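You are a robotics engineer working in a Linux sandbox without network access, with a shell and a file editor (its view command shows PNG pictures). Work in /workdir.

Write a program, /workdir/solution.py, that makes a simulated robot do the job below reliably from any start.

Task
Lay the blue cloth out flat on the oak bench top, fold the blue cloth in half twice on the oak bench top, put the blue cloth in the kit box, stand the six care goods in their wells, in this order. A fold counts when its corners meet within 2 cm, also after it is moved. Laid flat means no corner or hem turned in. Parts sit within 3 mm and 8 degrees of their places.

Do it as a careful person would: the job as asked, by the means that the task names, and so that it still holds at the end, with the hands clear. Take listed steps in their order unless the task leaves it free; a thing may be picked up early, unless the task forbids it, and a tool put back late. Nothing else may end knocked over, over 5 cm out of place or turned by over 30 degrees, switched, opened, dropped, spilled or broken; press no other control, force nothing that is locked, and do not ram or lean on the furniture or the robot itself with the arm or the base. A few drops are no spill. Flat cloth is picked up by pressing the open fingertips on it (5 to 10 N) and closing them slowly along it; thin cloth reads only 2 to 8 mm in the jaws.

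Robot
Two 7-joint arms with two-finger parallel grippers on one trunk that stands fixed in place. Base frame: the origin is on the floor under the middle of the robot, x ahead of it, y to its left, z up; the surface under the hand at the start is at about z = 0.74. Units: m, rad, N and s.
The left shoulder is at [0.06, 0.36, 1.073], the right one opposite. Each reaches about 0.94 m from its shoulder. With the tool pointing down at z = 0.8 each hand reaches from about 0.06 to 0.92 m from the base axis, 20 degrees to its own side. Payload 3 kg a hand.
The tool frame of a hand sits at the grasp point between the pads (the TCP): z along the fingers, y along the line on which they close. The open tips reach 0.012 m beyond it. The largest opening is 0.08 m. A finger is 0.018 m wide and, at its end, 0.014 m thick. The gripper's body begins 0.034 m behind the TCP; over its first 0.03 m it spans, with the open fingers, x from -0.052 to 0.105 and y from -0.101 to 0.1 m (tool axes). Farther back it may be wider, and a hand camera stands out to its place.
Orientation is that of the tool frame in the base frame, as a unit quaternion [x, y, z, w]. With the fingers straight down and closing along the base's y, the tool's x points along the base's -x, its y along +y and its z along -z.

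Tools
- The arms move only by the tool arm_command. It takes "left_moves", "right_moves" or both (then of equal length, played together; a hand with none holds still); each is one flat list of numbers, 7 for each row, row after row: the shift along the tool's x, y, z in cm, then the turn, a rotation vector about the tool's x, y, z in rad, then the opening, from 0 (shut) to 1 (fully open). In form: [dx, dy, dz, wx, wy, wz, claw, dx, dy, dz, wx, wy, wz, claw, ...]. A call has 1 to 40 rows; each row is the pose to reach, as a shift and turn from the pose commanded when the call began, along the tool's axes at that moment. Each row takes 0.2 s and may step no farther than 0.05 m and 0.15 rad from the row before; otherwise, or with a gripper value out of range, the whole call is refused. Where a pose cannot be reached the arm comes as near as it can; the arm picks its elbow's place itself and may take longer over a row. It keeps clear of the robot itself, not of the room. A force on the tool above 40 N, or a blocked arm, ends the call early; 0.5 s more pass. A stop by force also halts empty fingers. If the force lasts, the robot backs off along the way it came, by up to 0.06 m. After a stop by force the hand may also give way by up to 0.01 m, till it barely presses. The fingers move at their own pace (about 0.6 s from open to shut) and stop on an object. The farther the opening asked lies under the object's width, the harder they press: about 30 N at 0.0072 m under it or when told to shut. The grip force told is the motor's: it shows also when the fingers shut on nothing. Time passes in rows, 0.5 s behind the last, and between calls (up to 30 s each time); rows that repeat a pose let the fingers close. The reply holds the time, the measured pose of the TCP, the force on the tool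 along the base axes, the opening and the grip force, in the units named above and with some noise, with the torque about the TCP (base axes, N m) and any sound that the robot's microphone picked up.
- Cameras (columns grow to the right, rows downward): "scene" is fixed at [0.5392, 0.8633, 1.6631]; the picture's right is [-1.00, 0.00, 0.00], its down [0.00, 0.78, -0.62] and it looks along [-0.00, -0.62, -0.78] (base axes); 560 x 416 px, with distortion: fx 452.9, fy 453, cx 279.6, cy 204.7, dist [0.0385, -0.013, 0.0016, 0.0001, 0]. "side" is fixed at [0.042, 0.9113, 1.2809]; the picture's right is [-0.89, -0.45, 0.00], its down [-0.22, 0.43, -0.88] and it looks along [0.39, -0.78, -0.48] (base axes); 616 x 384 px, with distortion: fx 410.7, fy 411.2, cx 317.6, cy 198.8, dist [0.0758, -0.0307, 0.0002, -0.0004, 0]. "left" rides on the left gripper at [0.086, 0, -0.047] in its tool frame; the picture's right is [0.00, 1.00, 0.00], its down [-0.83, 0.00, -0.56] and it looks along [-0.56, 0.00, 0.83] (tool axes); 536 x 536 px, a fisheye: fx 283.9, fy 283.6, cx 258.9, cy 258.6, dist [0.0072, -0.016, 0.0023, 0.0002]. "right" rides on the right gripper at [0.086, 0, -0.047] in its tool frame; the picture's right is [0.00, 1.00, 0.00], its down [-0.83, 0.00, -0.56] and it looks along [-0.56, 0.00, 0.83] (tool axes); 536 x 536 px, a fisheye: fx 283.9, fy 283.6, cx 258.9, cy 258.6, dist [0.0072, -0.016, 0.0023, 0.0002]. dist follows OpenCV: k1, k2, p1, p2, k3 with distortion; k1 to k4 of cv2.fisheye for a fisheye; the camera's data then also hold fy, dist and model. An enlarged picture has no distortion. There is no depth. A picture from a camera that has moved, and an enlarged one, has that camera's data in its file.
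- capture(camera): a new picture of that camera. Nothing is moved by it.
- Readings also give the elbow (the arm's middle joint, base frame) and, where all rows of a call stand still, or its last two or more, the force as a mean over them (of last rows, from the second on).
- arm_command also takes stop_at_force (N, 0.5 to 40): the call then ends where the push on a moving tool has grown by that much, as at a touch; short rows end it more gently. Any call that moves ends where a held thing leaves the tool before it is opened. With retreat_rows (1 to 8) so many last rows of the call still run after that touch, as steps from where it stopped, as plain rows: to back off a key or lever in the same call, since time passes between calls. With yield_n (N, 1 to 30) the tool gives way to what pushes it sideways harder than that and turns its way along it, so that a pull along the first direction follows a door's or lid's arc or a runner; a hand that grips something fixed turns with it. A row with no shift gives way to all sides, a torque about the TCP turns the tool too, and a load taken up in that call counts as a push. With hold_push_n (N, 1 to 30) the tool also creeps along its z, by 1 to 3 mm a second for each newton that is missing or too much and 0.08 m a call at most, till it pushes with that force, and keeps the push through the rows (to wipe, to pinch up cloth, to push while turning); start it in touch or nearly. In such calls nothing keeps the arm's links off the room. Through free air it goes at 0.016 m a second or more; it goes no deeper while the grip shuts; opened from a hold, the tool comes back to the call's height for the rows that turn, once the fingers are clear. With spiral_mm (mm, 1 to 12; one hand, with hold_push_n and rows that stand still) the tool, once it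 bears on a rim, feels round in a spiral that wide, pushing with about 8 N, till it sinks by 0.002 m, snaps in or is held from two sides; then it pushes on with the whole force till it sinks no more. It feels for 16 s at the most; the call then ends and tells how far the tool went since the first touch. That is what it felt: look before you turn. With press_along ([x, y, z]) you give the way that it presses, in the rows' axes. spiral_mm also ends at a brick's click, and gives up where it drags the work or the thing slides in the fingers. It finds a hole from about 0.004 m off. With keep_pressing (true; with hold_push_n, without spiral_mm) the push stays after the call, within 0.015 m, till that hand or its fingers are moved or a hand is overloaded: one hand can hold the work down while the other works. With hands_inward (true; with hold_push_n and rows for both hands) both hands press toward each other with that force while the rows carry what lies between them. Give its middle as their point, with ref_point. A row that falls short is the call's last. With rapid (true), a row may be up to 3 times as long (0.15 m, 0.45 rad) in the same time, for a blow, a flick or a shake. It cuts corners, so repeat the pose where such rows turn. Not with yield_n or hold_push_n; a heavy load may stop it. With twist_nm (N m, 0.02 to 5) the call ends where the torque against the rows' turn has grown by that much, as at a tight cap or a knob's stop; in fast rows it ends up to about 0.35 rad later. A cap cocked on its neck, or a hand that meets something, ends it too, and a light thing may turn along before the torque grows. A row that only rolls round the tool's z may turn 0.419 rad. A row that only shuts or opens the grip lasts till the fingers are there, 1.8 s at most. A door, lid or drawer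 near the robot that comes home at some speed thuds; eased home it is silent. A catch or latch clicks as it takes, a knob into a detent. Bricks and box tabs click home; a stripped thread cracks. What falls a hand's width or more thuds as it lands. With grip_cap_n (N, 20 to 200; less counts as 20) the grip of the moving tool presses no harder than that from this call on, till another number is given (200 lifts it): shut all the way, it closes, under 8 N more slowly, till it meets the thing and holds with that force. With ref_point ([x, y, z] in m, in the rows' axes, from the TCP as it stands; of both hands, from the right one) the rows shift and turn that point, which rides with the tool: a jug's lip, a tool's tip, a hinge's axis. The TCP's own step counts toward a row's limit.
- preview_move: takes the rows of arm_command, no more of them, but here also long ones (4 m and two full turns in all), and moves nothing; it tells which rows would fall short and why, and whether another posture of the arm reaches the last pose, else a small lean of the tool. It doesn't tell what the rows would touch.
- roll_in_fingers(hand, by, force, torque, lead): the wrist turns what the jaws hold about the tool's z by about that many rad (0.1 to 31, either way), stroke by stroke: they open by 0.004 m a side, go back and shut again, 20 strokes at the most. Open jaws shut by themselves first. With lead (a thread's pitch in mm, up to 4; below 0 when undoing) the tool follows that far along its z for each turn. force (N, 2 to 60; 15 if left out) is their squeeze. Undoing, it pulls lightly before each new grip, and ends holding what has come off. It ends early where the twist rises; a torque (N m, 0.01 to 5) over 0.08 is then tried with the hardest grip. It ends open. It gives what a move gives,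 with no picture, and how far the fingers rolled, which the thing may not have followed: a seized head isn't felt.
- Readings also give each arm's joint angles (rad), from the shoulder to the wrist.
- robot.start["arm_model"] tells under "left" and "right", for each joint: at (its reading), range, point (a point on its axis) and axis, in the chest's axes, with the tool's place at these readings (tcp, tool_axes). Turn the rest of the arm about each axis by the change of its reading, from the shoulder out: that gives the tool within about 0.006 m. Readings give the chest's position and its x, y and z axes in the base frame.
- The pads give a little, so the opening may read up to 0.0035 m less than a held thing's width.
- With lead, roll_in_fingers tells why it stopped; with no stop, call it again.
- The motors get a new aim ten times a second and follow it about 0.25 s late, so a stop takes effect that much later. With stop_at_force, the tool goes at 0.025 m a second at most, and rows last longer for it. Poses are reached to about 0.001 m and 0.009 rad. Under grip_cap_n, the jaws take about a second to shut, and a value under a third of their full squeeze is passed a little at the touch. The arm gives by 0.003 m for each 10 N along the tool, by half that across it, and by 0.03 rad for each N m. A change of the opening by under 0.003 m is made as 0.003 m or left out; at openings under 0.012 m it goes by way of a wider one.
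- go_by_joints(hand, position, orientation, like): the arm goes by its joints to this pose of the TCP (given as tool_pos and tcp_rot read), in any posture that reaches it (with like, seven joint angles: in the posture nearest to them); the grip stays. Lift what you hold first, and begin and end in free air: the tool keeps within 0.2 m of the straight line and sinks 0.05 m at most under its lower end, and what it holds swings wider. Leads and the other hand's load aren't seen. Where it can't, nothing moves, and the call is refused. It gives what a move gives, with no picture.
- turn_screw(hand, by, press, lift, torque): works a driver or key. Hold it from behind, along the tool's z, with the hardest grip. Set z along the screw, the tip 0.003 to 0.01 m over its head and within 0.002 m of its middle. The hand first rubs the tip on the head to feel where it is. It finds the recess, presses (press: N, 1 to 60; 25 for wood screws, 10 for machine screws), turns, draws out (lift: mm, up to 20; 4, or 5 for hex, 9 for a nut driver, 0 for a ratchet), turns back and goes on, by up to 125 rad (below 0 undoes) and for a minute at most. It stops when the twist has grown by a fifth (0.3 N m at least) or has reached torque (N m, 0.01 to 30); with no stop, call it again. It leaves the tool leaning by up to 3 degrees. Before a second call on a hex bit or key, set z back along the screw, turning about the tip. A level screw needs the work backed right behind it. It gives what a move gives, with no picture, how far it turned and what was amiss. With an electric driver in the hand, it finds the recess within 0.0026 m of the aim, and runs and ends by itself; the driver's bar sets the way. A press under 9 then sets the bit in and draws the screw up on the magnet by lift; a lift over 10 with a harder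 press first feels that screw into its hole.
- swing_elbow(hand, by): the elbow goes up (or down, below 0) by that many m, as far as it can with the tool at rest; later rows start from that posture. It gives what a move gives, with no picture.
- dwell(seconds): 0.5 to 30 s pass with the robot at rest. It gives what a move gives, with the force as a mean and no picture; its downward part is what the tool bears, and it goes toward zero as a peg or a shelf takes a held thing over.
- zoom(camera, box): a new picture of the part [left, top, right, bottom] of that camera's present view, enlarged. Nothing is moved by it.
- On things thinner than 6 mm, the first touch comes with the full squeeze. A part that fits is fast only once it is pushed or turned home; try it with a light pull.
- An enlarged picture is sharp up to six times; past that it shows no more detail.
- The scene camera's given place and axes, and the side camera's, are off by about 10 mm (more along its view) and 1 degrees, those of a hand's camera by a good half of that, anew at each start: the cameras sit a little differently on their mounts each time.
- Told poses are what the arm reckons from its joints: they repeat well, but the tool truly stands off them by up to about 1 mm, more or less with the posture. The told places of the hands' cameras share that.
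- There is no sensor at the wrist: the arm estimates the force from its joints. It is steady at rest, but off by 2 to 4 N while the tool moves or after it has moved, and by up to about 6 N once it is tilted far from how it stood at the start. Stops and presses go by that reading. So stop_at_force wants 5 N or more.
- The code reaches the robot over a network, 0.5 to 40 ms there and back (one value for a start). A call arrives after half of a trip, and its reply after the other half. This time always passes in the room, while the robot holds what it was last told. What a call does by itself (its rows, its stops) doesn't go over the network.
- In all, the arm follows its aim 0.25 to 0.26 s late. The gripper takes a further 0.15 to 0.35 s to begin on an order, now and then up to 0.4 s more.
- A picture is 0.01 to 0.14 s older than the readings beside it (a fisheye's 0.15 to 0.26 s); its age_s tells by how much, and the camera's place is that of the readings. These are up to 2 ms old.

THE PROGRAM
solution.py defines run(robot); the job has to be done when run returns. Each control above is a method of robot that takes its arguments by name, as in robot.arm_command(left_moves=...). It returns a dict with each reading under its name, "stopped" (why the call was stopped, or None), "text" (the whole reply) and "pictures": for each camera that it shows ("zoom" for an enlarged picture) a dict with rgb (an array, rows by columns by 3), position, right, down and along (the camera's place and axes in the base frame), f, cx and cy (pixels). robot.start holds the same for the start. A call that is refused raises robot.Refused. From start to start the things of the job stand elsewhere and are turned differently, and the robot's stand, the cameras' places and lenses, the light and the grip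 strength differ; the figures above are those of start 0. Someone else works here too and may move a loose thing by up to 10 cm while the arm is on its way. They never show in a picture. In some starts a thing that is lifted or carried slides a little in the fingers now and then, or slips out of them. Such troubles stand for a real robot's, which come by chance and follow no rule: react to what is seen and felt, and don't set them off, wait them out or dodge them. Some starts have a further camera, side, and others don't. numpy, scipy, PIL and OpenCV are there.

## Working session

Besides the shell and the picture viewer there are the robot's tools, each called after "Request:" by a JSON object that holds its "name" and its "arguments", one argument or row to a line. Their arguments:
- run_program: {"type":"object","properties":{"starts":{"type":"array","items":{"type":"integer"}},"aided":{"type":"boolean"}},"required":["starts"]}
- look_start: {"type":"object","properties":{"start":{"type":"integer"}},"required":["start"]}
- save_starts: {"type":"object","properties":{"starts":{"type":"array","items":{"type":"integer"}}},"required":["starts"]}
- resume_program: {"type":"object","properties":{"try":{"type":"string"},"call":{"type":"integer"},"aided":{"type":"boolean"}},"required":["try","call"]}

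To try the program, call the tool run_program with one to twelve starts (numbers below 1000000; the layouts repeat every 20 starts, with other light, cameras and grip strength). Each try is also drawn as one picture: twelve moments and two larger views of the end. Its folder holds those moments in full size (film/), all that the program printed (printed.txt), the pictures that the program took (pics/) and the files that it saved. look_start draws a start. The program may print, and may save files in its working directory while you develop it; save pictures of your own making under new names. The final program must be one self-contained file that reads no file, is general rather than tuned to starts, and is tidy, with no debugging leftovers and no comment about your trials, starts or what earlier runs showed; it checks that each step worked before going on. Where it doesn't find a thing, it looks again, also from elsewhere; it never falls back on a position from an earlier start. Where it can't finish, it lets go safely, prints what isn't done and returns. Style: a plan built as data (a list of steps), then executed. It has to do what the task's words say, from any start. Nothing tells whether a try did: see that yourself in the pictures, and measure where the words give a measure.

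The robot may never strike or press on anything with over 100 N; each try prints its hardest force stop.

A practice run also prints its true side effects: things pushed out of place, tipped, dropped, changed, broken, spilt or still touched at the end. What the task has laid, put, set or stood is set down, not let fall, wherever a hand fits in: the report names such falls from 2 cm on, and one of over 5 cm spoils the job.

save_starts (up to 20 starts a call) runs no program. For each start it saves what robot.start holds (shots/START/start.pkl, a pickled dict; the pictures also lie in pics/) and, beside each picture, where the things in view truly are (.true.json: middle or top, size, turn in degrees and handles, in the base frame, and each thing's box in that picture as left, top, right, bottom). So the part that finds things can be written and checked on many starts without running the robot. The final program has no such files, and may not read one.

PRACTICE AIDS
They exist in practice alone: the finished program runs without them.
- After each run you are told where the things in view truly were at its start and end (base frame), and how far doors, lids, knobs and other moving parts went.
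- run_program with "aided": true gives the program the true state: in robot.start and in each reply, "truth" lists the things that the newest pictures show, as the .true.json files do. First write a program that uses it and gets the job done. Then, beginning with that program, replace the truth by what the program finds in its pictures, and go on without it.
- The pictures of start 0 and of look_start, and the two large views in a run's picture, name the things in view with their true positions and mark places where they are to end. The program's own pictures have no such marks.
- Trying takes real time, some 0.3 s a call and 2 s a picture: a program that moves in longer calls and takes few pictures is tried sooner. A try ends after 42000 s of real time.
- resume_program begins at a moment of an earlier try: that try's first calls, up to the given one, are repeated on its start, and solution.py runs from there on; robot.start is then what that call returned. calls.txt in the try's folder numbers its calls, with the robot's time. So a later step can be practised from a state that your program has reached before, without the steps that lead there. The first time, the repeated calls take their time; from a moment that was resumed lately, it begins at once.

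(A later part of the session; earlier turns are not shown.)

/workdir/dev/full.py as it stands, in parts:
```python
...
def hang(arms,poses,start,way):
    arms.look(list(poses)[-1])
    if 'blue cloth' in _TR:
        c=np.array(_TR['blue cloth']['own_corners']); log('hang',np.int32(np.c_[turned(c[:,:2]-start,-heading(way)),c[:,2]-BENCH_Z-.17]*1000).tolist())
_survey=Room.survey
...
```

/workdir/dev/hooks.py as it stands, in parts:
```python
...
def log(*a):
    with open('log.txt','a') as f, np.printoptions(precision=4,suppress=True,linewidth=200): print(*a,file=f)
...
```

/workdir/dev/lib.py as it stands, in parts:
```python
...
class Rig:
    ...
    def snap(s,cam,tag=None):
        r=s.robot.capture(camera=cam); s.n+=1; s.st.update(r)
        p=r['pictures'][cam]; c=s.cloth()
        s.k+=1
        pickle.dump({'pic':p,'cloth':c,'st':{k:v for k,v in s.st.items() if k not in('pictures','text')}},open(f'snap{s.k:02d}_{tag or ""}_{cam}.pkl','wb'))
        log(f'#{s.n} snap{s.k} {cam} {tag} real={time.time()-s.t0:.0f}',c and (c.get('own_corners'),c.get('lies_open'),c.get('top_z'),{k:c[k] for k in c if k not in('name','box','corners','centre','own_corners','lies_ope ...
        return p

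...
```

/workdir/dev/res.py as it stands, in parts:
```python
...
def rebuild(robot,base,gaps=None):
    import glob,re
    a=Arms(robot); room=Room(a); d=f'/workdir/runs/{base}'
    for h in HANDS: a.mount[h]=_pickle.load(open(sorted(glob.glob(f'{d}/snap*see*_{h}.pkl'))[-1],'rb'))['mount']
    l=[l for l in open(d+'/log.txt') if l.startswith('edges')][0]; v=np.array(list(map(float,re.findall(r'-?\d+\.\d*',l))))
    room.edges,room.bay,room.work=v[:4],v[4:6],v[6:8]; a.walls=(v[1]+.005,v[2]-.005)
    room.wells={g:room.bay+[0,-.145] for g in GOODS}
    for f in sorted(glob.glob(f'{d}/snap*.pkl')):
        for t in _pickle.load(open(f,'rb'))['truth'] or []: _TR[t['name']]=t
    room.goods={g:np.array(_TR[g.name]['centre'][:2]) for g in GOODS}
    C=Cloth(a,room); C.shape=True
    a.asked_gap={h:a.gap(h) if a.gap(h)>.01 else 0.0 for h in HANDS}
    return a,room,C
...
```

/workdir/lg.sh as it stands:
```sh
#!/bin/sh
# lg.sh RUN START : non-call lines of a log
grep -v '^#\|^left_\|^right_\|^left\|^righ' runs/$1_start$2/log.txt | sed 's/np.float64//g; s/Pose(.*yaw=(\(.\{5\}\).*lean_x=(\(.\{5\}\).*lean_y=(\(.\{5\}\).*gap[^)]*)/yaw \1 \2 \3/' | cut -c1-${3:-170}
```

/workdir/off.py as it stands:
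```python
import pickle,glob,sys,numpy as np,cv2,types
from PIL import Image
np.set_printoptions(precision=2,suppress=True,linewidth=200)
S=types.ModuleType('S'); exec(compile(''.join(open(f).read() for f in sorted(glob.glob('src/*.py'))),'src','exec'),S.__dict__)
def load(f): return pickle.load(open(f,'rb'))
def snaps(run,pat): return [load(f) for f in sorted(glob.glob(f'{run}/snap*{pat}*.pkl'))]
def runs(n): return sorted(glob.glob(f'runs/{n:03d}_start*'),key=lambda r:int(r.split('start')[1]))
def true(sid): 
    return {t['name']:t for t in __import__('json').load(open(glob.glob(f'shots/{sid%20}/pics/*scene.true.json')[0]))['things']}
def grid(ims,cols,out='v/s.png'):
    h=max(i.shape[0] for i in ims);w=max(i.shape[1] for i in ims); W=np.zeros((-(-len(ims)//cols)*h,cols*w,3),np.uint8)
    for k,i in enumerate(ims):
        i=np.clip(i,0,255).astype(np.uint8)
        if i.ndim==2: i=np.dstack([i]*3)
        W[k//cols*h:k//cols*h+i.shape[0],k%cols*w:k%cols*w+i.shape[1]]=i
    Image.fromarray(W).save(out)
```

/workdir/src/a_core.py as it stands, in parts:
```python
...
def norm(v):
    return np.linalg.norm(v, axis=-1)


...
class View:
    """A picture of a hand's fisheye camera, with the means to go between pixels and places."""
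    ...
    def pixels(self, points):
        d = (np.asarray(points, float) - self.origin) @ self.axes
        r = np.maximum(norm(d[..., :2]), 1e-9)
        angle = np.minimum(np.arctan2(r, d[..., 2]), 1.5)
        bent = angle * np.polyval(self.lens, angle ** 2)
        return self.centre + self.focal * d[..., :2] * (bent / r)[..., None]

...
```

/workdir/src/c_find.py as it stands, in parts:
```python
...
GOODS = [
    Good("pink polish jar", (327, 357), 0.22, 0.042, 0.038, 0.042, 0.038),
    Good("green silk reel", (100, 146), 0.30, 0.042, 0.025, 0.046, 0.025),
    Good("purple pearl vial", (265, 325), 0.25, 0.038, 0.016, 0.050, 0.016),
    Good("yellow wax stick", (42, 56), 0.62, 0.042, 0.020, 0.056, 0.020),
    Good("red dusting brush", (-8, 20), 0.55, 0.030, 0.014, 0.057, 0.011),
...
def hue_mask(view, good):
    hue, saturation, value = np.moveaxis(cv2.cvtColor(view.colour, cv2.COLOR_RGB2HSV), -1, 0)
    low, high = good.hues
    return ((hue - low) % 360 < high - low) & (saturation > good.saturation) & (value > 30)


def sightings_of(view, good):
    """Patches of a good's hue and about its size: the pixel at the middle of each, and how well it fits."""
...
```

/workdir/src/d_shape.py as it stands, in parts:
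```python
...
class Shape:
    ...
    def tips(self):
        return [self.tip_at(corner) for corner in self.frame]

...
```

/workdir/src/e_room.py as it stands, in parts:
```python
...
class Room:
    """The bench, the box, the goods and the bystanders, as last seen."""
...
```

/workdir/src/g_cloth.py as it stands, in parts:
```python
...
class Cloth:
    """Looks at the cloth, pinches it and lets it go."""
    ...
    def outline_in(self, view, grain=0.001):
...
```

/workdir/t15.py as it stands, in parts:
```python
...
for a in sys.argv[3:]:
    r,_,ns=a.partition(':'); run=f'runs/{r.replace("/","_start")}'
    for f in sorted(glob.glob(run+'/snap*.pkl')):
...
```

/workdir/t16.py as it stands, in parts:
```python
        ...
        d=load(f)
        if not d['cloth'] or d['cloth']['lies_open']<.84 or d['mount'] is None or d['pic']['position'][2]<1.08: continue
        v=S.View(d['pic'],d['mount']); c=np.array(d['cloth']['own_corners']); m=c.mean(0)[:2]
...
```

```bash
cd /workdir; for s in 20 21 22 23 24 25 27 32 33 36 37; do echo "== $s"; grep -B1 'STOP' runs/037_start$s/log.txt | grep -v 'as much as was asked' | grep STOP | sed 's/real=[0-9]* clk=//; s/; the commanded pose.*//' | grep -v 'left the tool' | cut -c1-330 | head -4; done; python3 - <<'E'
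from off import *
for s in (20,22,24,25,27,33,36,37):
    out=[]
    for f in sorted(glob.glob(f'runs/037_start{s}/snap*.pkl')):
        d=load(f)
        for t in d['truth'] or []:
            if t['name']=='navy kit box':
                r=(*t['centre'][:2],t['yaw'])
                if not out or out[-1][1]!=r: out.append((f.split('snap')[1][:16],r))
    print(s,out)
E
```

```text
== 20
== 21
#86  n=18 {'hold_push_n': 7} 157.1 L=[0.456, 0.2876, 0.7524, -1.1361, -0.0006, 0.0028] F=[0.5, 1.0, 3.7] o=0.0207 g=0.0 R=[0.6012, 0.1271, 0.755, 3.0876, 0.0041, 0.0019] F=[-0.7, 0.4, -0.2] o=0.0212 g=0.0 STOP stopped in row 8 (left hand): the force on the tool passed its limit at 53 N (the readings are from after the stop)
#175  n=18 {'hold_push_n': 7} 366.4 L=[0.4555, 0.1874, 0.7541, -0.6663, 0.0057, -0.002] F=[2.7, -0.7, -0.8] o=0.0025 g=39.7 R=[0.4592, -0.0348, 0.7546, 1.0517, 0.0047, -0.0042] F=[1.0, 1.0, 0.5] o=0.0025 g=39.4 STOP stopped in row 12 (left hand): the arm was blocked (forearm on the other arm)
#253  n=18 {'hold_push_n': 7} 545.0 L=[0.4721, 0.1923, 0.7543, -0.5929, -0.004, 0.0075] F=[1.2, -1.3, -0.2] o=0.0085 g=13.6 R=[0.467, -0.0269, 0.7545, 0.871, 0.0045, -0.0001] F=[1.0, 1.8, 2.3] o=0.0029 g=38.7 STOP stopped in row 13 (right hand): the arm was blocked (forearm on the other arm)
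#561  n=11 {'hold_push_n': 5} 1312.0 L=[0.4501, 0.2126, 0.754, -0.7562, 0.0019, -0.0007] F=[3.6, 0.1, 1.3] o=0.0437 g=0.2 R=[0.4483, -0.0511, 0.7528, 0.777, 0.0, 0.0] F=[0.6, -1.5, 0.8] o=0.0437 g=0.2 STOP stopped in row 11 (right hand): the force on the tool passed its limit at 40 N (the readings are from after the stop)
== 22
#53  n=27  92.0 R=[0.4867, -0.3358, 1.0329, 1.8406, 0.066, -0.0025] F=[1.1, 1.7, -0.3] o=0.0801 g=0.1 STOP stopped in row 18 (right hand): the arm was blocked (forearm on something outside)
== 23
#767  n=2 {'hold_push_n': 10, 'spiral_mm': 4, 'press_along': [0.00023794979259376245, -0.001985581042400055, 0.999998000421911]} 1769.7 R=[0.5414, -0.2881, 0.7784, 0.2405, 0.0002, -0.002] F=[-0.1, 2.0, 1.6] o=0.0366 g=40.2 STOP stopped in row 2 (right hand): it sank and bears again, or is held from two sides
#830  n=2 {'hold_push_n': 10, 'spiral_mm': 4, 'press_along': [0.0017629739491615876, 0.002210713364821674, 0.999996002326646]} 1846.6 R=[0.6047, -0.2881, 0.7785, 0.2264, -0.0024, 0.0037] F=[0.7, 1.5, 3.0] o=0.0198 g=39.6 STOP stopped in row 2 (right hand): it sank and bears again, or is held from two sides
#851  n=2 {'hold_push_n': 10, 'spiral_mm': 4, 'press_along': [-0.00411360842089257, 0.001756686864564044, 0.9999899960884706]} 1876.8 R=[0.6601, -0.3399, 0.7785, 0.1201, -0.0041, 0.0018] F=[-1.7, 0.7, 1.6] o=0.0129 g=40.1 STOP stopped in row 2 (right hand): it sank and bears again, or is held from two sides
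== 24
== 25
#254  n=15  457.7 L=[0.4197, 0.404, 1.05, -0.012, -0.002, 0.004] F=[-1.5, -0.5, -1.0] o=0.0799 g=0.1 R=[0.4225, -0.3992, 1.0484, -0.002, -0.002, 0.004] F=[2.2, -0.3, 0.6] o=0.0799 g=0.0 STOP stopped in row 15 (right hand): the arm was blocked
== 27
#150  n=18 {'hold_push_n': 7} 248.6 L=[0.4191, 0.2041, 0.7542, -0.7625, 0.0019, -0.0007] F=[-2.2, -0.3, -0.8] o=0.0104 g=0.0 R=[0.4249, -0.0119, 0.7553, 0.5357, -0.127, -0.0743] F=[-0.5, 0.2, 0.0] o=0.0143 g=0.2 STOP stopped in row 10 (right hand): the arm was blocked (forearm on the other arm)
#249  n=2 {'hold_push_n': 10, 'spiral_mm': 4, 'press_along': [-0.3121513978115814, -0.0018975768863926628, 0.9500304753249951]} 454.5 R=[0.4473, -0.3882, 0.7785, 0.0101, -0.3194, -0.0036] F=[-1.3, -0.8, -0.1] o=0.0372 g=20.1 STOP stopped in row 2 (right hand): the force on the tool passed its limit at 61 N (the readings are from
#250  n=1  455.4 R=[0.4473, -0.3881, 0.7788, 0.0101, -0.3152, -0.0036] F=[-2.1, 0.2, 1.3] o=0.0376 g=0.8 STOP stopped in row 1 (right hand): the force on the tool passed its limit at 40 N (the readings are from after the stop)
#390  n=2 {'hold_push_n': 10, 'spiral_mm': 4, 'press_along': [7.404657529586084e-05, 0.00199925753298825, 0.9999979987412084]} 675.3 R=[0.5633, -0.4415, 0.7782, -0.082, 0.0119, -0.0025] F=[-1.5, 0.9, 2.5] o=0.0128 g=19.7 STOP stopped in row 2 (right hand): it sank and bears again, or is held from two sides
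== 32
#228  n=2 {'hold_push_n': 10, 'spiral_mm': 4, 'press_along': [0.001996167518218276, 0.00010790094693071764, 0.9999980018343163]} 328.5 R=[0.7619, -0.3427, 0.7788, 0.108, -0.002, -0.0001] F=[0.3, 0.6, 1.6] o=0.0129 g=43.9 STOP stopped in row 2 (right hand): it sank and bears again, or is held from two sides
== 33
#361  n=2 {'hold_push_n': 10, 'spiral_mm': 4, 'press_along': [0.15174698825331204, 0.001329322676062658, 0.9884184763840023]} 719.8 R=[0.7605, -0.3953, 0.7791, -0.9731, 0.0929, -0.1284] F=[-1.9, -0.7, 0.2] o=0.0123 g=30.2 STOP stopped in row 2 (right hand): it sank and bears again, or is held from two sides
== 36
#278  n=1  465.9 R=[0.5628, -0.4916, 0.8236, -1.7734, 0.011, -0.004] F=[0.3, 0.5, 2.6] o=0.0198 g=40.4 STOP stopped in row 1 (right hand): the force on the tool passed its limit at 47 N (the readings are from after the stop)
#301  n=3  495.8 R=[0.5598, -0.4884, 0.8318, 1.4392, -0.0028, 0.0002] F=[0.1, 0.9, 2.9] o=0.0198 g=39.6 STOP stopped in row 3 (right hand): the force on the tool passed its limit at 50 N (the readings are from after the stop)
#373  n=2 {'hold_push_n': 10, 'spiral_mm': 4, 'press_along': [0.0, 0.0, 1.0]} 593.3 R=[0.6137, -0.5397, 0.7784, -0.2264, -0.0042, -0.0015] F=[0.3, 1.6, 0.9] o=0.0129 g=40.4 STOP stopped in row 2 (right hand): it sank and bears again, or is held from two sides
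== 37
#63  n=18 {'hold_push_n': 7} 122.5 L=[0.4051, 0.3766, 0.7533, -1.1549, 0.0011, 0.0017] F=[-0.7, -1.4, -0.5] o=0.0379 g=0.1 R=[0.5396, 0.1935, 0.7547, 2.81, 0.0, 0.0] F=[1.6, -0.2, -1.7] o=0.024 g=0.0 STOP stopped in row 7 (left hand): the force on the tool passed its limit at 51 N (the readings are from after the stop)
#102  n=11 {'hold_push_n': 5} 206.5 L=[0.4269, 0.3252, 0.7538, -0.8647, 0.0025, 0.0054] F=[-0.4, 0.6, 6.7] o=0.0 g=29.5 R=[0.6503, 0.0601, 0.7544, 2.2743, -0.0008, -0.0018] F=[0.5, 1.7, -1.1] o=0.0 g=27.7 STOP stopped in row 6 (left hand): the force on the tool passed its limit at 62 N (the readings are from after the stop)
#267  n=5  466.7 R=[0.4363, -0.3877, 0.894, 0.044, 0.0001, -0.006] F=[1.9, -0.4, -3.3] o=0.0 g=26.3 STOP stopped in row 5 (right hand): the arm was blocked (forearm on something outside)
#294  n=5  503.0 R=[0.4373, -0.3879, 0.8917, 0.044, 0.0041, -0.0039] F=[0.8, -0.9, 0.0] o=0.0 g=28.6 STOP stopped in row 5 (right hand): the arm was blocked (forearm on something outside)
20 [('001_see_look-the', (0.6, -0.27, -90.0)), ('043_see_stand-pi', (0.599, -0.269, -90.0)), ('059_see_stand-pu', (0.598, -0.269, -91.0)), ('065_see_stand-ye', (0.598, -0.268, -91.0)), ('071_see_stand-re', (0.598, -0.268, -90.0)), ('077_see_stand-te', (0.598, -0.267, -90.0))]
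22 [('001_see_look-the', (0.5, -0.32, -90.0)), ('052_see_stand-pi', (0.501, -0.32, -92.0)), ('061_see_stand-gr', (0.504, -0.32, -93.0)), ('073_see_stand-pu', (0.506, -0.321, -94.0)), ('100_see_stand-ye', (0.508, -0.319, -95.0))]
24 [('001_see_look-the', (0.65, -0.32, -90.0)), ('048_see_stand-pi', (0.648, -0.32, -90.0)), ('061_see_stand-pu', (0.65, -0.322, -91.0)), ('067_see_stand-ye', (0.652, -0.323, -92.0)), ('073_see_stand-re', (0.653, -0.324, -93.0)), ('079_see_stand-te', (0.653, -0.325, -93.0))]
25 [('001_see_look-the', (0.55, -0.17, -90.0)), ('048_see_stand-pu', (0.552, -0.174, -90.0)), ('054_see_stand-ye', (0.553, -0.175, -91.0)), ('060_see_stand-re', (0.553, -0.176, -91.0)), ('066_see_stand-te', (0.555, -0.176, -91.0))]
27 [('001_see_look-the', (0.5, -0.32, -90.0)), ('068_see_stand-pi', (0.505, -0.321, -91.0)), ('110_see_stand-ye', (0.507, -0.322, -92.0)), ('116_see_stand-re', (0.509, -0.321, -92.0))]
33 [('001_see_look-the', (0.7, -0.27, -90.0)), ('055_see_stand-pi', (0.701, -0.274, -91.0)), ('061_see_stand-gr', (0.704, -0.274, -92.0)), ('067_see_stand-pu', (0.706, -0.277, -93.0)), ('073_see_stand-ye', (0.706, -0.278, -93.0)), ('079_see_stand-re', (0.707, -0.279, -93.0)), ('089_see_stand-te', (0.71, -0.28, -95.0))]
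36 [('001_see_look-the', (0.55, -0.42, -90.0)), ('063_see_stand-pu', (0.552, -0.42, -91.0)), ('097_see_stand-ye', (0.553, -0.42, -91.0)), ('103_see_stand-re', (0.553, -0.419, -91.0)), ('109_see_stand-te', (0.552, -0.418, -91.0))]
37 [('001_see_look-the', (0.55, -0.17, -90.0)), ('039_see_stand-pi', (0.549, -0.17, -90.0)), ('045_see_stand-gr', (0.552, -0.168, -91.0)), ('129_see_stand-ye', (0.551, -0.169, -91.0)), ('166_see_stand-te', (0.551, -0.168, -91.0))]
```

```bash
cd /workdir; python3 - <<'E'
from off import *
import re
def before(s,n):
    L=open(f'runs/037_start{s}/log.txt').read().split('\n'); k=None
    for l in L:
        m=re.match(r'#(\d+) snap(\d+)',l)
        if m and int(m[1])<n: k=int(m[2])
    for kk in (k,k+1):
        d=load(glob.glob(f'runs/037_start{s}/snap{kk:03d}*')[0])['st']
        print(s,n,'L',np.array(d['left_joint angles']),'R',np.array(d['right_joint angles']))
for s,n in ((21,86),(21,175),(21,253),(21,561),(22,53),(27,150),(37,63),(37,102)): before(s,n)
E
sed -n 1,3p runs/037_start37/calls.txt | cut -c1-300; grep -E '^#(61|62|63|64|100|101|102|103) ' runs/037_start37/log.txt | sed 's/real=[0-9]* clk=//' | cut -c1-250; cat kin.py | head -40
```

```text
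21 86 L [-1.11 -0.16  0.76  2.46  0.14  0.81 -2.02] R [ 1.18  0.76 -0.52  1.12  0.03  1.4  -0.8 ]
21 86 L [-1.18 -0.17  0.83  2.46  0.17  0.81 -2.05] R [ 1.18  0.76 -0.51  1.12  0.03  1.4  -0.8 ]
21 175 L [-2.05  0.69  1.76  2.41 -0.8   1.05 -1.34] R [ 1.01  0.72 -0.24  1.11 -0.16  1.42 -0.71]
21 175 L [-0.93 -0.14  0.58  2.46  0.1   0.8  -2.  ] R [ 1.01  0.72 -0.24  1.1  -0.16  1.42 -0.71]
21 253 L [-2.06  0.68  1.77  2.41 -0.79  1.05 -1.34] R [ 1.    0.71 -0.22  1.12 -0.17  1.41 -0.7 ]
21 253 L [ 0.46 -0.17 -0.81  2.46 -0.16  0.81 -1.8 ] R [ 1.01  0.72 -0.23  1.1  -0.16  1.42 -0.72]
21 561 L [-0.41 -0.12  0.07  2.46  0.01  0.8  -1.92] R [ 0.64  0.73  0.36  1.1  -0.54  1.48 -0.55]
21 561 L [-0.45 -0.12  0.09  2.47  0.02  0.79 -1.93] R [ 0.64  0.74  0.37  1.09 -0.55  1.49 -0.55]
22 53 L [-0.32 -0.57  0.2   2.67  0.12  1.03 -0.21] R [-0.89  0.23  1.32  2.05 -0.05  1.4   0.49]
22 53 L [-0.32 -0.57  0.2   2.67  0.12  1.03 -0.21] R [-0.04  0.01  0.04  2.1  -0.01  1.42  0.  ]
27 150 L [-0.96 -0.29  0.58  2.6   0.22  0.81 -2.13] R [ 0.76  0.73  0.27  1.07 -0.44  1.65 -0.56]
27 150 L [-2.19  0.92  1.86  2.53 -0.96  1.19 -1.26] R [ 0.73  0.73  0.31  1.07 -0.47  1.65 -0.54]
37 63 L [-1.07 -0.15  0.49  2.48  0.1   0.8  -2.21] R [ 0.94  0.72  0.05  1.12 -0.34  1.24 -0.49]
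37 63 L [-1.21 -0.16  0.63  2.48  0.13  0.8  -2.24] R [ 0.92  0.71  0.09  1.13 -0.35  1.24 -0.48]
37 102 L [-0.14 -0.14 -0.44  2.48 -0.08  0.79 -2.09] R [ 0.94  0.73  0.07  1.1  -0.34  1.26 -0.49]
37 102 L [-0.08 -0.14 -0.49  2.47 -0.09  0.8  -2.08] R [ 0.93  0.72  0.08  1.13 -0.35  1.24 -0.48]
1 0.1 s capture
2 0.1 s capture
3 2.0 s arm_command
#61  n=15  120.0 L=[0.4066, 0.3776, 0.769, -1.1605, 0.0011, 0.0017] F=[1.0, -1.0, 0.0] o=0.044 g=0.0 R=[0.5387, 0.1931, 0.7689, 2.81, -0.0016, 0.0023] F=[0.6, 1.0, -2.8] o=0.0439 g=0.0
#62  n=1  120.8 L=[0.4072, 0.3773, 0.759, -1.1605, 0.0011, 0.0017] F=[-0.7, -0.6, -0.7] o=0.044 g=0.0 R=[0.5386, 0.1931, 0.7591, 2.81, 0.0007, 0.0039] F=[0.1, 1.9, 1.3] o=0.0439 g=0.0
#63  n=18 {'hold_push_n': 7} 122.5 L=[0.4051, 0.3766, 0.7533, -1.1549, 0.0011, 0.0017] F=[-0.7, -1.4, -0.5] o=0.0379 g=0.1 R=[0.5396, 0.1935, 0.7547, 2.81, 0.0, 0.0] F=[1.6, -0.2, -1.7] o=0.024 g=0.0 STOP stopped in row 7 (left hand): the force on th
#64  n=1  123.8 L=[0.407, 0.3776, 0.7818, -1.1533, 0.0011, 0.0017] F=[0.6, -0.8, -0.4] o=0.0 g=29.5 R=[0.5396, 0.1936, 0.7839, 2.81, -0.0003, -0.002] F=[-0.6, -1.2, 0.4] o=0.0 g=28.9
#100  n=2  203.3 L=[0.4454, 0.3046, 0.757, -0.8754, 0.0028, -0.0035] F=[0.2, -0.4, -0.7] o=0.0 g=29.0 R=[0.6317, 0.0824, 0.7583, 2.2743, 0.0, 0.0] F=[-0.2, 0.2, -0.8] o=0.0 g=27.6
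#101  n=5  205.0 L=[0.4264, 0.3255, 0.7562, -0.8647, 0.0025, 0.0054] F=[-0.4, -0.1, -1.5] o=0.0 g=29.5 R=[0.6497, 0.0598, 0.7548, 2.2769, -0.0008, -0.0018] F=[0.6, 2.4, -1.9] o=0.0 g=27.4
#102  n=11 {'hold_push_n': 5} 206.5 L=[0.4269, 0.3252, 0.7538, -0.8647, 0.0025, 0.0054] F=[-0.4, 0.6, 6.7] o=0.0 g=29.5 R=[0.6503, 0.0601, 0.7544, 2.2743, -0.0008, -0.0018] F=[0.5, 1.7, -1.1] o=0.0 g=27.7 STOP stopped in row 6 (left hand): the force 
#103  n=4  208.0 L=[0.4262, 0.3257, 0.8333, -0.8647, 0.0007, 0.0063] F=[-0.3, -0.1, -1.3] o=0.0 g=29.9 R=[0.6504, 0.0598, 0.8339, 2.2769, -0.0008, -0.0018] F=[1.5, -0.2, -0.9] o=0.0 g=27.6
import numpy as np,pickle
from scipy.spatial.transform import Rotation as Rot
from scipy.optimize import least_squares
st=pickle.load(open('shots/0/start.pkl','rb')); M=st['arm_model']; CH=np.array([0,0,1.073])
def fk(h,q):
    m=M[h]; R=np.eye(3); t=np.zeros(3); pts=[]
    for a,p,q0,qi in zip(m['axis'],m['point'],m['at'],q):
        pts.append(R@np.array(p)+t+CH)
        r=Rot.from_rotvec(np.array(a)/np.linalg.norm(a)*(qi-q0)).as_matrix()
        t=t+R@(np.array(p)-r@np.array(p)); R=R@r
    return R@np.array(m['tcp'])+t+CH, Rot.from_matrix(R@np.array(m['tool_axes']).T), pts
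def down(yaw=0., pitch=0., roll=0.):
    return Rot.from_euler('z',yaw)*Rot.from_euler('y',-pitch)*Rot.from_euler('x',roll)*Rot.from_quat([0,1,0,0])
def ik(h,p,R,q0=None):
    m=M[h]; lo,hi=np.array(m['range']).T; q0=np.array(m['at']) if q0 is None else q0
    def f(q):
        P,Q,_=fk(h,q); return np.r_[(P-p)*10,(Q*R.inv()).as_rotvec()*2,(q-q0)*.01,q[2]*.02]
    r=least_squares(f,np.clip(q0,lo+.01,hi-.01),bounds=(lo,hi)); P,Q,pts=fk(h,r.x)
    return r.x,np.linalg.norm(P-p),(Q*R.inv()).magnitude(),pts
if __name__=='__main__':
    np.set_printoptions(precision=2,suppress=True)
    for pitch in(0,.3,.5,.7,.9):
        for r in np.arange(.74,1.,.01):
            q,e,a,_=ik('right',np.array([.06+r,-.36,.755]),down(0,pitch))
            if e>.001 or q[3]<.55: print('pitch',pitch,'reach',round(r-.01,2),q);break
    for z in(.98,1.1,1.25,1.4):
      for r in(.65,.72,.8):
        for pitch in(1.2,1.57):
            q,e,a,pts=ik('right',np.array([.06+r,-.36,z]),down(0,pitch)); print(z,r,pitch,q,round(e,3),round(a,2),pts[3])
```

```bash
cd /workdir; for s in 20 22 24 25 27 33 36 37; do echo "== $s"; awk '/^STEP lay/{f=1} /^STEP fold/{f=0} f' runs/037_start$s/log.txt | grep -E '^(SHAPE|LAY|TOW|SMOOTH|TROUBLE)' | sed -E 's/^SHAPE ([0-9]+) area ([0-9.]+).*top ([0-9.]+) (\[[0-9 ]+\]).*/\2/; s/^LAY False.*/L/; s/^LAY True.*/FLIP/; s/^TOW.*/T/; s/^SMOOTH/S/; s/^TROUBLE.*/X/' | tr '\n' ' '; echo; done; ls runs/037_start24/snap*lay* runs/037_start27/snap*lay* runs/037_start33/snap*lay* | sed 's/.*start//; s/snap//; s/_see.*//' | tr '\n' ' '
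```

```text
== 20
0.228 T 0.226 L 0.46 L 0.779 L 0.862 S 0.959 S 0.964 
== 22
0.249 L 0.832 L 0.857 S 0.933 S 0.981 
== 24
0.301 L 0.601 L 0.431 L 0.807 L 0.872 L 0.899 S 0.835 L 0.872 L 0.877 FLIP 0.724 L 0.924 S 0.978 S 0.988 
== 25
0.31 T 0.29 L 0.735 L 0.967 S 0.965 S 0.983 
== 27
0.288 L 0.503 L 0.672 L 0.786 L 0.862 L 0.91 S 0.926 S 0.962 
== 33
0.275 T 0.258 L 0.71 L 0.862 S 0.868 L 0.917 L 0.85 L 0.852 L 0.833 L 0.886 S 0.886 S 0.955 S 0.94 S 0.961 L 0.942 S 0.97 S 0.981 
== 36
0.281 L 0.782 L 0.937 S 0.986 S 0.986 
== 37
0.27 T 0.286 L 0.376 L X 0.376 T 0.466 L 0.851 S 0.964 S 0.969 
24/023 24/024 24/025 24/026 24/027 24/028 24/029 24/030 24/031 24/032 24/033 24/034 24/035 27/048 27/049 27/050 27/051 27/052 27/053 27/054 27/055 33/018 33/019 33/020 33/021 33/022 33/023 33/024 33/025 33/026 33/027 33/028 33/029 33/030 33/031 33/032 33/033 33/034 
```

```bash
cd /workdir; python3 t14.py 8 190 037/24:26,27,28,29,30,31,32,33,34,35 037/33:21,22,23,24,25,26,27,28,29,30,31,32,33,34 037/27:51,52,53,54,55 037/20:27,28,29,30 037/22:33,34,35,36 037/37:24,25,26
```

```text
(no output)
```

View /workdir/v/s.png

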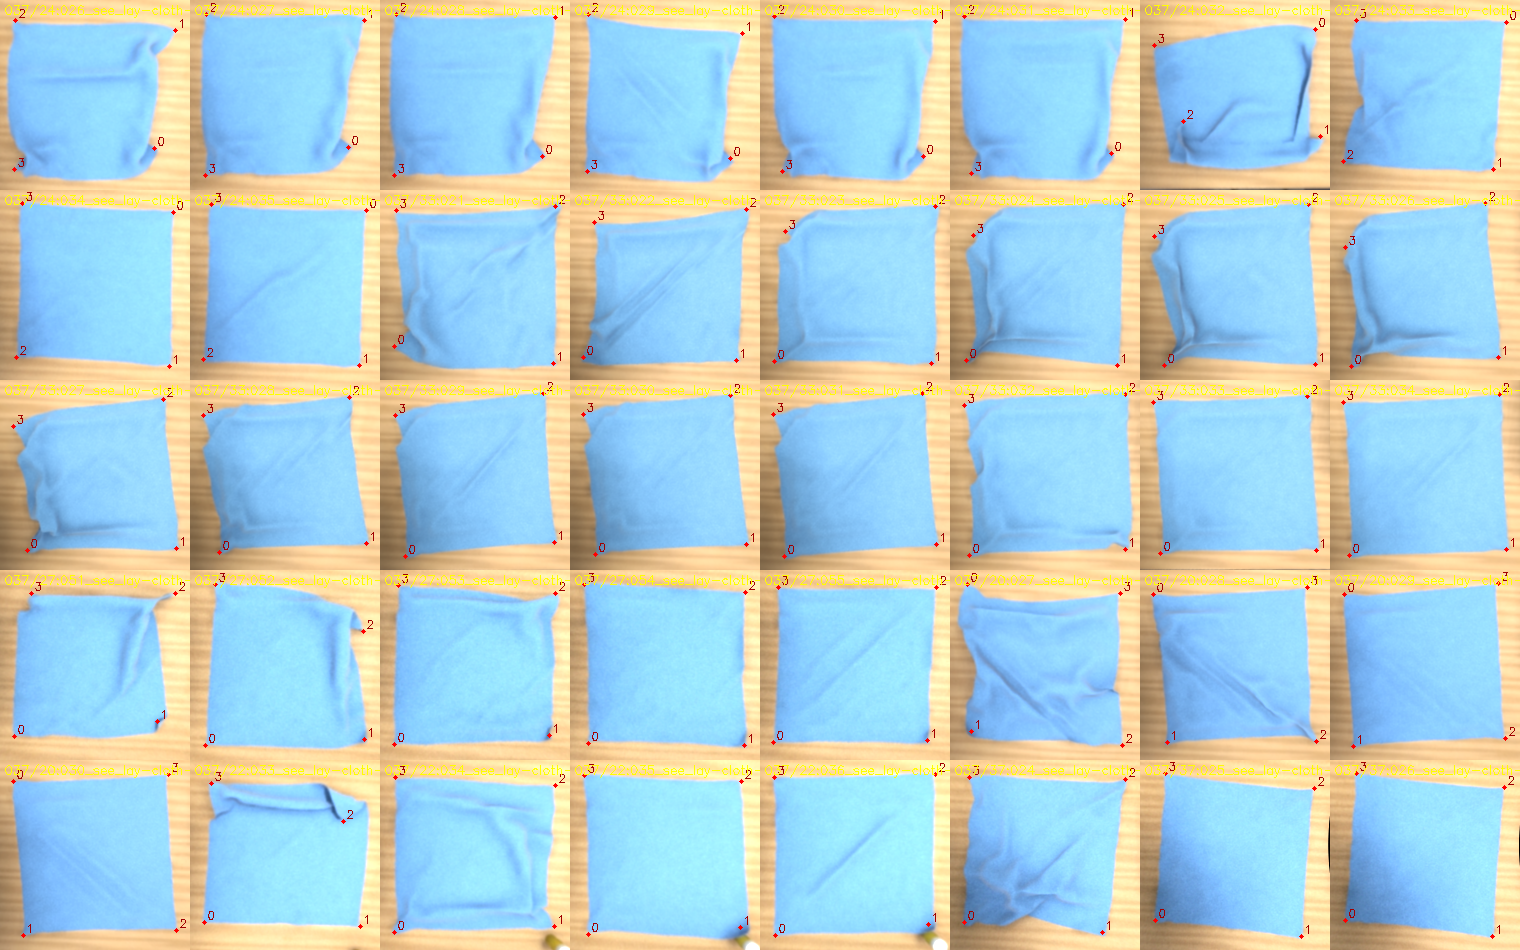

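```bash
cd /workdir; cat > t17.py <<'E'
from off import *
import re
def room_of(run):
    l=[l for l in open(run+'/log.txt') if l.startswith('edges')][0]; v=np.array(list(map(float,re.findall(r'-?\d+\.\d*',l))))
    r=S.Room(None); r.edges,r.bay,r.work=v[:4],v[4:6],v[6:8]; r.wells={g:r.bay+[0,-.145] for g in S.GOODS}; return r
if __name__=='__main__':
  for a in sys.argv[1:]:
    r,_,ns=a.partition(':'); run=f'runs/{r.replace("/","_start")}'; C=S.Cloth(None,room_of(run))
    for n in ns.split(','):
        d=load(glob.glob(f'{run}/snap{int(n):03d}*')[0]); s=C.outline_in(S.View(d['pic'],d['mount'])); c=np.array(d['cloth']['own_corners'])
        out=[]
        for t in s.tips():
            k=np.argmin(S.norm(c[:,:2]-t.xy)); out.append(f"{k}: short {t.short*1000:4.1f} true {(t.xy-c[k,:2])@t.outward*1000:4.1f} z {(c[k,2]-.74)*1000:2.0f}")
        print(r,n,f'{s.area/.285**2:.3f}',d['cloth']['lies_open'],d['cloth']['top_z'],' | '.join(sorted(out)))
E
python3 t17.py 037/20:29,30 037/22:35,36 037/24:34,35 037/25:22,23 037/27:53,54,55 037/33:30,31,33,34 037/36:16,17 037/37:25,26 037/21:31,33,34,45 037/23:52,53,54
```

```text
037/20 29 0.959 0.96 0.749 0: short -1.2 true -1.6 z  3 | 1: short -4.1 true -3.3 z  7 | 2: short -3.5 true -5.8 z  2 | 3: short -0.3 true -3.2 z  1
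037/20 30 0.964 0.96 0.749 0: short  2.3 true  1.2 z  2 | 1: short -3.6 true -2.1 z  9 | 2: short -0.9 true -1.2 z  3 | 3: short -0.9 true -3.1 z  1
037/22 35 0.933 0.92 0.772 0: short -5.7 true -8.4 z  1 | 1: short 14.9 true 31.7 z 32 | 2: short  2.8 true  1.4 z  1 | 3: short  1.1 true  0.6 z  1
037/22 36 0.981 0.98 0.767 0: short -2.1 true -3.3 z  1 | 1: short  5.2 true 18.3 z 27 | 2: short  5.1 true  3.5 z  1 | 3: short -1.1 true -0.8 z  2
037/24 34 0.978 0.96 0.747 0: short  0.2 true  2.4 z  5 | 1: short  3.2 true  4.1 z  2 | 2: short  1.2 true -1.6 z  1 | 3: short  7.4 true  6.5 z  1
037/24 35 0.988 0.97 0.75 0: short  0.3 true  0.3 z  4 | 1: short  1.3 true  2.2 z  2 | 2: short  2.5 true  1.6 z  1 | 3: short  6.0 true  4.1 z  1
037/25 22 0.965 0.97 0.749 0: short  0.5 true -1.4 z  1 | 1: short  4.0 true  3.2 z  3 | 2: short  1.4 true -0.2 z  1 | 3: short  2.4 true  0.3 z  2
037/25 23 0.983 0.99 0.745 0: short  1.8 true -0.1 z  1 | 1: short  1.8 true  1.0 z  3 | 2: short  0.6 true -1.1 z  1 | 3: short  2.7 true  0.7 z  1
037/27 53 0.910 0.91 0.766 0: short  4.7 true  2.6 z  5 | 1: short  5.3 true 10.8 z 16 | 2: short -21.4 true -18.9 z  3 | 3: short  3.8 true  1.4 z  1
037/27 54 0.926 0.93 0.755 0: short  2.1 true -1.3 z  5 | 1: short  7.2 true 11.1 z 15 | 2: short  1.4 true -0.8 z  1 | 3: short  5.3 true  4.2 z  3
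037/27 55 0.962 0.96 0.754 0: short  2.2 true -0.6 z  4 | 1: short  4.6 true  9.5 z 14 | 2: short  2.4 true -0.4 z  1 | 3: short  1.3 true -0.5 z  4
037/33 30 0.940 0.92 0.75 0: short -4.0 true -4.2 z  4 | 1: short  2.3 true  5.9 z  4 | 2: short -1.8 true  3.5 z  7 | 3: short -7.1 true -7.9 z  5
037/33 31 0.961 0.94 0.749 0: short -4.3 true -4.3 z  4 | 1: short -0.3 true  4.0 z  4 | 2: short  1.1 true  4.3 z  5 | 3: short -7.4 true -9.6 z  5
037/33 33 0.970 0.96 0.75 0: short -7.2 true -8.0 z  5 | 1: short  4.6 true  7.6 z  1 | 2: short  0.4 true  5.8 z  6 | 3: short -1.6 true -2.3 z  4
037/33 34 0.981 0.96 0.75 0: short -4.8 true -5.2 z  4 | 1: short  2.5 true  6.2 z  1 | 2: short  0.7 true  3.8 z  5 | 3: short -3.4 true -4.9 z  4
037/36 16 0.986 0.98 0.756 0: short  2.7 true  1.2 z  4 | 1: short  1.0 true -0.9 z  5 | 2: short -2.9 true  2.0 z 13 | 3: short -0.8 true -0.6 z  2
037/36 17 0.986 0.98 0.748 0: short  3.1 true  0.8 z  3 | 1: short -0.3 true -1.3 z  5 | 2: short  3.7 true  3.7 z  2 | 3: short -1.9 true -2.4 z  2
037/37 25 0.964 0.96 0.748 0: short  2.0 true  1.9 z  1 | 1: short  0.2 true  2.0 z  8 | 2: short -2.2 true -5.2 z  2 | 3: short -2.4 true -3.2 z  1
037/37 26 0.969 0.96 0.748 0: short  4.0 true  2.5 z  1 | 1: short  0.5 true  1.8 z  8 | 2: short -0.4 true -2.6 z  1 | 3: short -1.0 true -1.9 z  1
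037/21 31 0.947 0.93 0.755 0: short  6.1 true  6.3 z  4 | 1: short 19.9 true 43.1 z 15 | 2: short  1.0 true  0.7 z  1 | 3: short  5.8 true 10.6 z 15
037/21 33 0.956 0.94 0.75 0: short  3.0 true  1.0 z  1 | 1: short 14.8 true 38.8 z  1 | 2: short -3.8 true -0.3 z  9 | 3: short 15.9 true 40.2 z  1
037/21 34 0.956 0.94 0.75 0: short  3.8 true  0.7 z  1 | 1: short 16.3 true 41.7 z  1 | 2: short -4.0 true  1.4 z  9 | 3: short 18.1 true 39.2 z  1
037/21 45 0.826 0.81 0.755 0: short -7.1 true -3.6 z  9 | 1: short 17.8 true 39.1 z 13 | 2: short -5.1 true 16.7 z  1 | 3: short  0.2 true 31.1 z  1
037/23 52 0.937 0.93 0.755 0: short  4.2 true  3.5 z  4 | 1: short -3.0 true 23.2 z  1 | 2: short -0.1 true  1.4 z  4 | 3: short -4.1 true -4.7 z  5
037/23 53 0.867 0.86 0.755 0: short  1.6 true  1.5 z  5 | 1: short -3.3 true 24.4 z  1 | 2: short -2.6 true  0.1 z  7 | 3: short -7.4 true -8.8 z  4
037/23 54 0.923 0.91 0.754 0: short  3.6 true  0.4 z  4 | 1: short -4.0 true 22.3 z  1 | 2: short  0.4 true  2.6 z  4 | 3: short -5.9 true -6.8 z  5
```

```bash
cd /workdir; ./lg.sh 037 22 150 | grep -v '^SHAPE\|^LAY\|^hold\|^stretched\|^hang\|^SMOOTH' | head -60; python3 - <<'E'
from off import *
last={}
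for f in sorted(glob.glob('runs/037_start22/snap*.pkl')):
    for t in load(f)['truth'] or []:
        if 'tilt' in t and 'box' not in t['name']:
            r=(*t['centre'],t['tilt'])
            if t['name'] not in last or np.abs(np.subtract(last[t['name']],r)).max()>.006:
                if 'yellow' in t['name'] or 'red' in t['name']: print(f.split('snap')[1][:3],t['name'],r)
                last[t['name']]=r
E
```

```text
STEP look over the bench call 0
edges [ 0.239   0.9412 -0.6897  0.5098] bay [ 0.5046 -0.2675] work [0.5275 0.08  ]
STEP get the pink polish jar out of the cloth's way call 21
STEP get the green silk reel out of the cloth's way call 21
STEP get the purple pearl vial out of the cloth's way call 21
STEP get the yellow wax stick out of the cloth's way call 21
FAILED the yellow wax stick is not to be seen
STEP get the yellow wax stick out of the cloth's way call 30
FAILED the yellow wax stick is not to be seen
STEP get the yellow wax stick out of the cloth's way call 39
FAILED the yellow wax stick is not to be seen
STEP get the yellow wax stick out of the cloth's way call 48
FAILED stopped on the way: stopped in row 18 (right hand): the arm was blocked (forearm on something outside); the commanded pose is now the measured 
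STEP get the yellow wax stick out of the cloth's way call 56
FAILED the yellow wax stick is not to be seen
STEP get the red dusting brush out of the cloth's way call 65
STEP get the teal wash bottle out of the cloth's way call 65
STEP lay the cloth out flat call 65
STEP fold the cloth in half call 103
STEP fold the cloth in half again call 116
STEP put the cloth in the kit box call 129
STEP stand the pink polish jar in its well call 142
aim pink polish jar aslant [ 0.   -0.25] hue [2.25 1.75] true [-0.3379 -1.1987] [ 0.6961 -0.1535 -0.1282] free 0.03716617573036518 score 0.54786020517
well pink polish jar 0.0019228430115991824 [ 0.0158 -0.2    -0.0032] free 0.0033511770887495462
seat pink polish jar short -0.9000000000000119 off [-0.3226 -0.6876]
STEP stand the green silk reel in its well call 169
aim green silk reel aslant [-0.5  -0.25] hue [-7.    3.75] true [ 0.5591 -1.6529] [-0.5227  0.     -0.    ] free 0.019000000000000017 score 0.53530025
well green silk reel 0.0044004842519182906 [-1.2881  0.     -0.    ] free 0.0035000000000000586
seat green silk reel short -0.500000000000056 off [-0.0855 -0.1374]
STEP stand the purple pearl vial in its well call 196
aim purple pearl vial aslant [-0.75  7.75] hue [10.75  1.5 ] true [15.3899 -0.7391] [-0.4168  0.     -0.    ] free 0.01200000000000001 score 0.2320541
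aim purple pearl vial aslant [-0.25  0.5 ] hue [-4.25  1.75] true [-1.0445  0.0678] [-0.4536 -0.0899  0.0438] free 0.013444617818070569 score 0.633449
well purple pearl vial 0.0018586604905787446 [ 0.684  -0.0775 -0.0632] free 0.0026584507664850765
seat purple pearl vial short -0.19999999999997797 off [ 1.051  -0.0428]
STEP stand the yellow wax stick in its well call 229
FAILED the yellow wax stick is not to be seen
STEP stand the yellow wax stick in its well call 238
FAILED the yellow wax stick is not to be seen
STEP stand the yellow wax stick in its well call 247
FAILED the yellow wax stick is not to be seen
STEP stand the yellow wax stick in its well call 256
FAILED the yellow wax stick is not to be seen
STEP stand the yellow wax stick in its well call 265
FAILED the yellow wax stick is not to be seen
STEP stand the yellow wax stick in its well call 274
aim yellow wax stick aslant [-2.75 -5.  ] hue [-4.75 -5.25] true [ 1.0228 -2.2864] [0.8388 0.     0.    ] free 0.04300000000000004 score 0.66434860229
well yellow wax stick 0.0013709141471023748 [0.0249 0.     0.    ] free 0.0035000000000000586
seat yellow wax stick short -0.500000000000056 off [ 0.0791 -0.2234]
STEP stand the red dusting brush in its well call 297
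aim red dusting brush aslant [-6.75 -0.75] hue [ 5.25 -1.75] true [ 9.1677 -2.8439] [-0.056  -0.0998  0.0056] free 0.018338803953817706 score 0.255758
well red dusting brush 0.0013539420825624605 [ 0.523  -0.0866 -0.05  ] free 0.0017279874624503144
seat red dusting brush short 16.40000000000008 off [1.7806 1.6834]
FAILED the red dusting brush did not go into its well
STEP stand the red dusting brush in its well call 318
aim red dusting brush aslant [-8.75 -0.25] hue [  3.25 -12.  ] true [10.4324 -4.2454] [0.0944 0.     0.    ] free 0.04300000000000004 score 0.41114008
FAILED the red dusting brush is not in the fingers
STEP stand the red dusting brush in its well call 329
aim red dusting brush aslant [-8.75 -1.75] hue [  3.25 -13.5 ] true [10.9724 -5.4146] [0.0916 0.     0.    ] free 0.04300000000000004 score 0.36098074
aim red dusting brush aslant [-8.75  9.  ] hue [3.25 2.25] true [10.9533  9.1116] [0.1157 0.     0.    ] free 0.04300000000000004 score 0.379868596792
FAILED the red dusting brush is not in the fingers
001 yellow wax stick (0.377, -0.058, 0.768, 0)
001 red dusting brush (0.355, -0.404, 0.768, 0)
099 yellow wax stick (0.591, -0.386, 0.893, 1)
100 yellow wax stick (0.507, -0.388, 0.772, 0)
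105 red dusting brush (0.641, -0.396, 0.893, 2)
106 red dusting brush (0.711, -0.346, 0.747, 89)
```

```bash
cd /workdir; python3 - <<'E'
from off import *
ims=[]
for n,g in ((13,3),(14,3),(15,3),(16,3),(102,4),(103,4),(104,4),(105,4),(64,2),(65,2)):
    f=glob.glob(f'runs/037_start22/snap{n:03d}*')[0]; d=load(f); v=S.View(d['pic'],d['mount']); G=S.GOODS[g]
    t=[t for t in d['truth'] if t['name']==G.name]
    p=np.clip(v.colour,0,255).astype(np.uint8).copy(); m=S.hue_mask(v,G)
    if t:
        u=v.pixels(np.array(t[0]['centre'])).astype(int); hsv=cv2.cvtColor(v.colour,cv2.COLOR_RGB2HSV)
        print(n,t[0]['centre'],u,hsv[u[1],u[0]],m[max(0,u[1]-20):u[1]+20,max(0,u[0]-20):u[0]+20].sum(),[(np.int32(a),round(b,2)) for a,b in S.sightings_of(v,G)])
        cv2.circle(p,tuple(map(int,u)),25,(255,0,255),1)
    ims.append(cv2.resize(p,(300,300),interpolation=cv2.INTER_AREA))
grid(ims,5)
E
```

```text
13 [0.377, -0.058, 0.768] [491 332] [ 41.48   0.85 168.14] 3 []
14 [0.377, -0.058, 0.768] [464 155] [ 40.94   0.83 166.43] 1 []
15 [0.377, -0.058, 0.768] [345 153] [ 36.52   0.18 182.92] 6 []
16 [0.377, -0.058, 0.768] [ 28 312] [ 42.69   0.85 148.29] 14 []
102 [0.355, -0.404, 0.768] [257 231] [32.24  0.77 89.12] 195 [(array([259, 220], dtype=int32), np.float64(0.6))]
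103 [0.355, -0.404, 0.768] [256 142] [30.61  0.42 55.59] 7 []
104 [0.355, -0.404, 0.768] [257 308] [ 10.11   0.85 121.55] 548 [(array([259, 291], dtype=int32), np.float64(0.88))]
105 [0.641, -0.396, 0.893] [262 382] [ 6.9   0.82 55.22] 780 []
64 [0.33, -0.513, 0.765] [297 355] [292.17   0.44  87.96] 96 [(array([295, 351], dtype=int32), np.float64(0.65))]
65 [0.33, -0.513, 0.765] [302  54] [304.98   0.19 144.56] 112 [(array([302,  60], dtype=int32), np.float64(0.77))]
```

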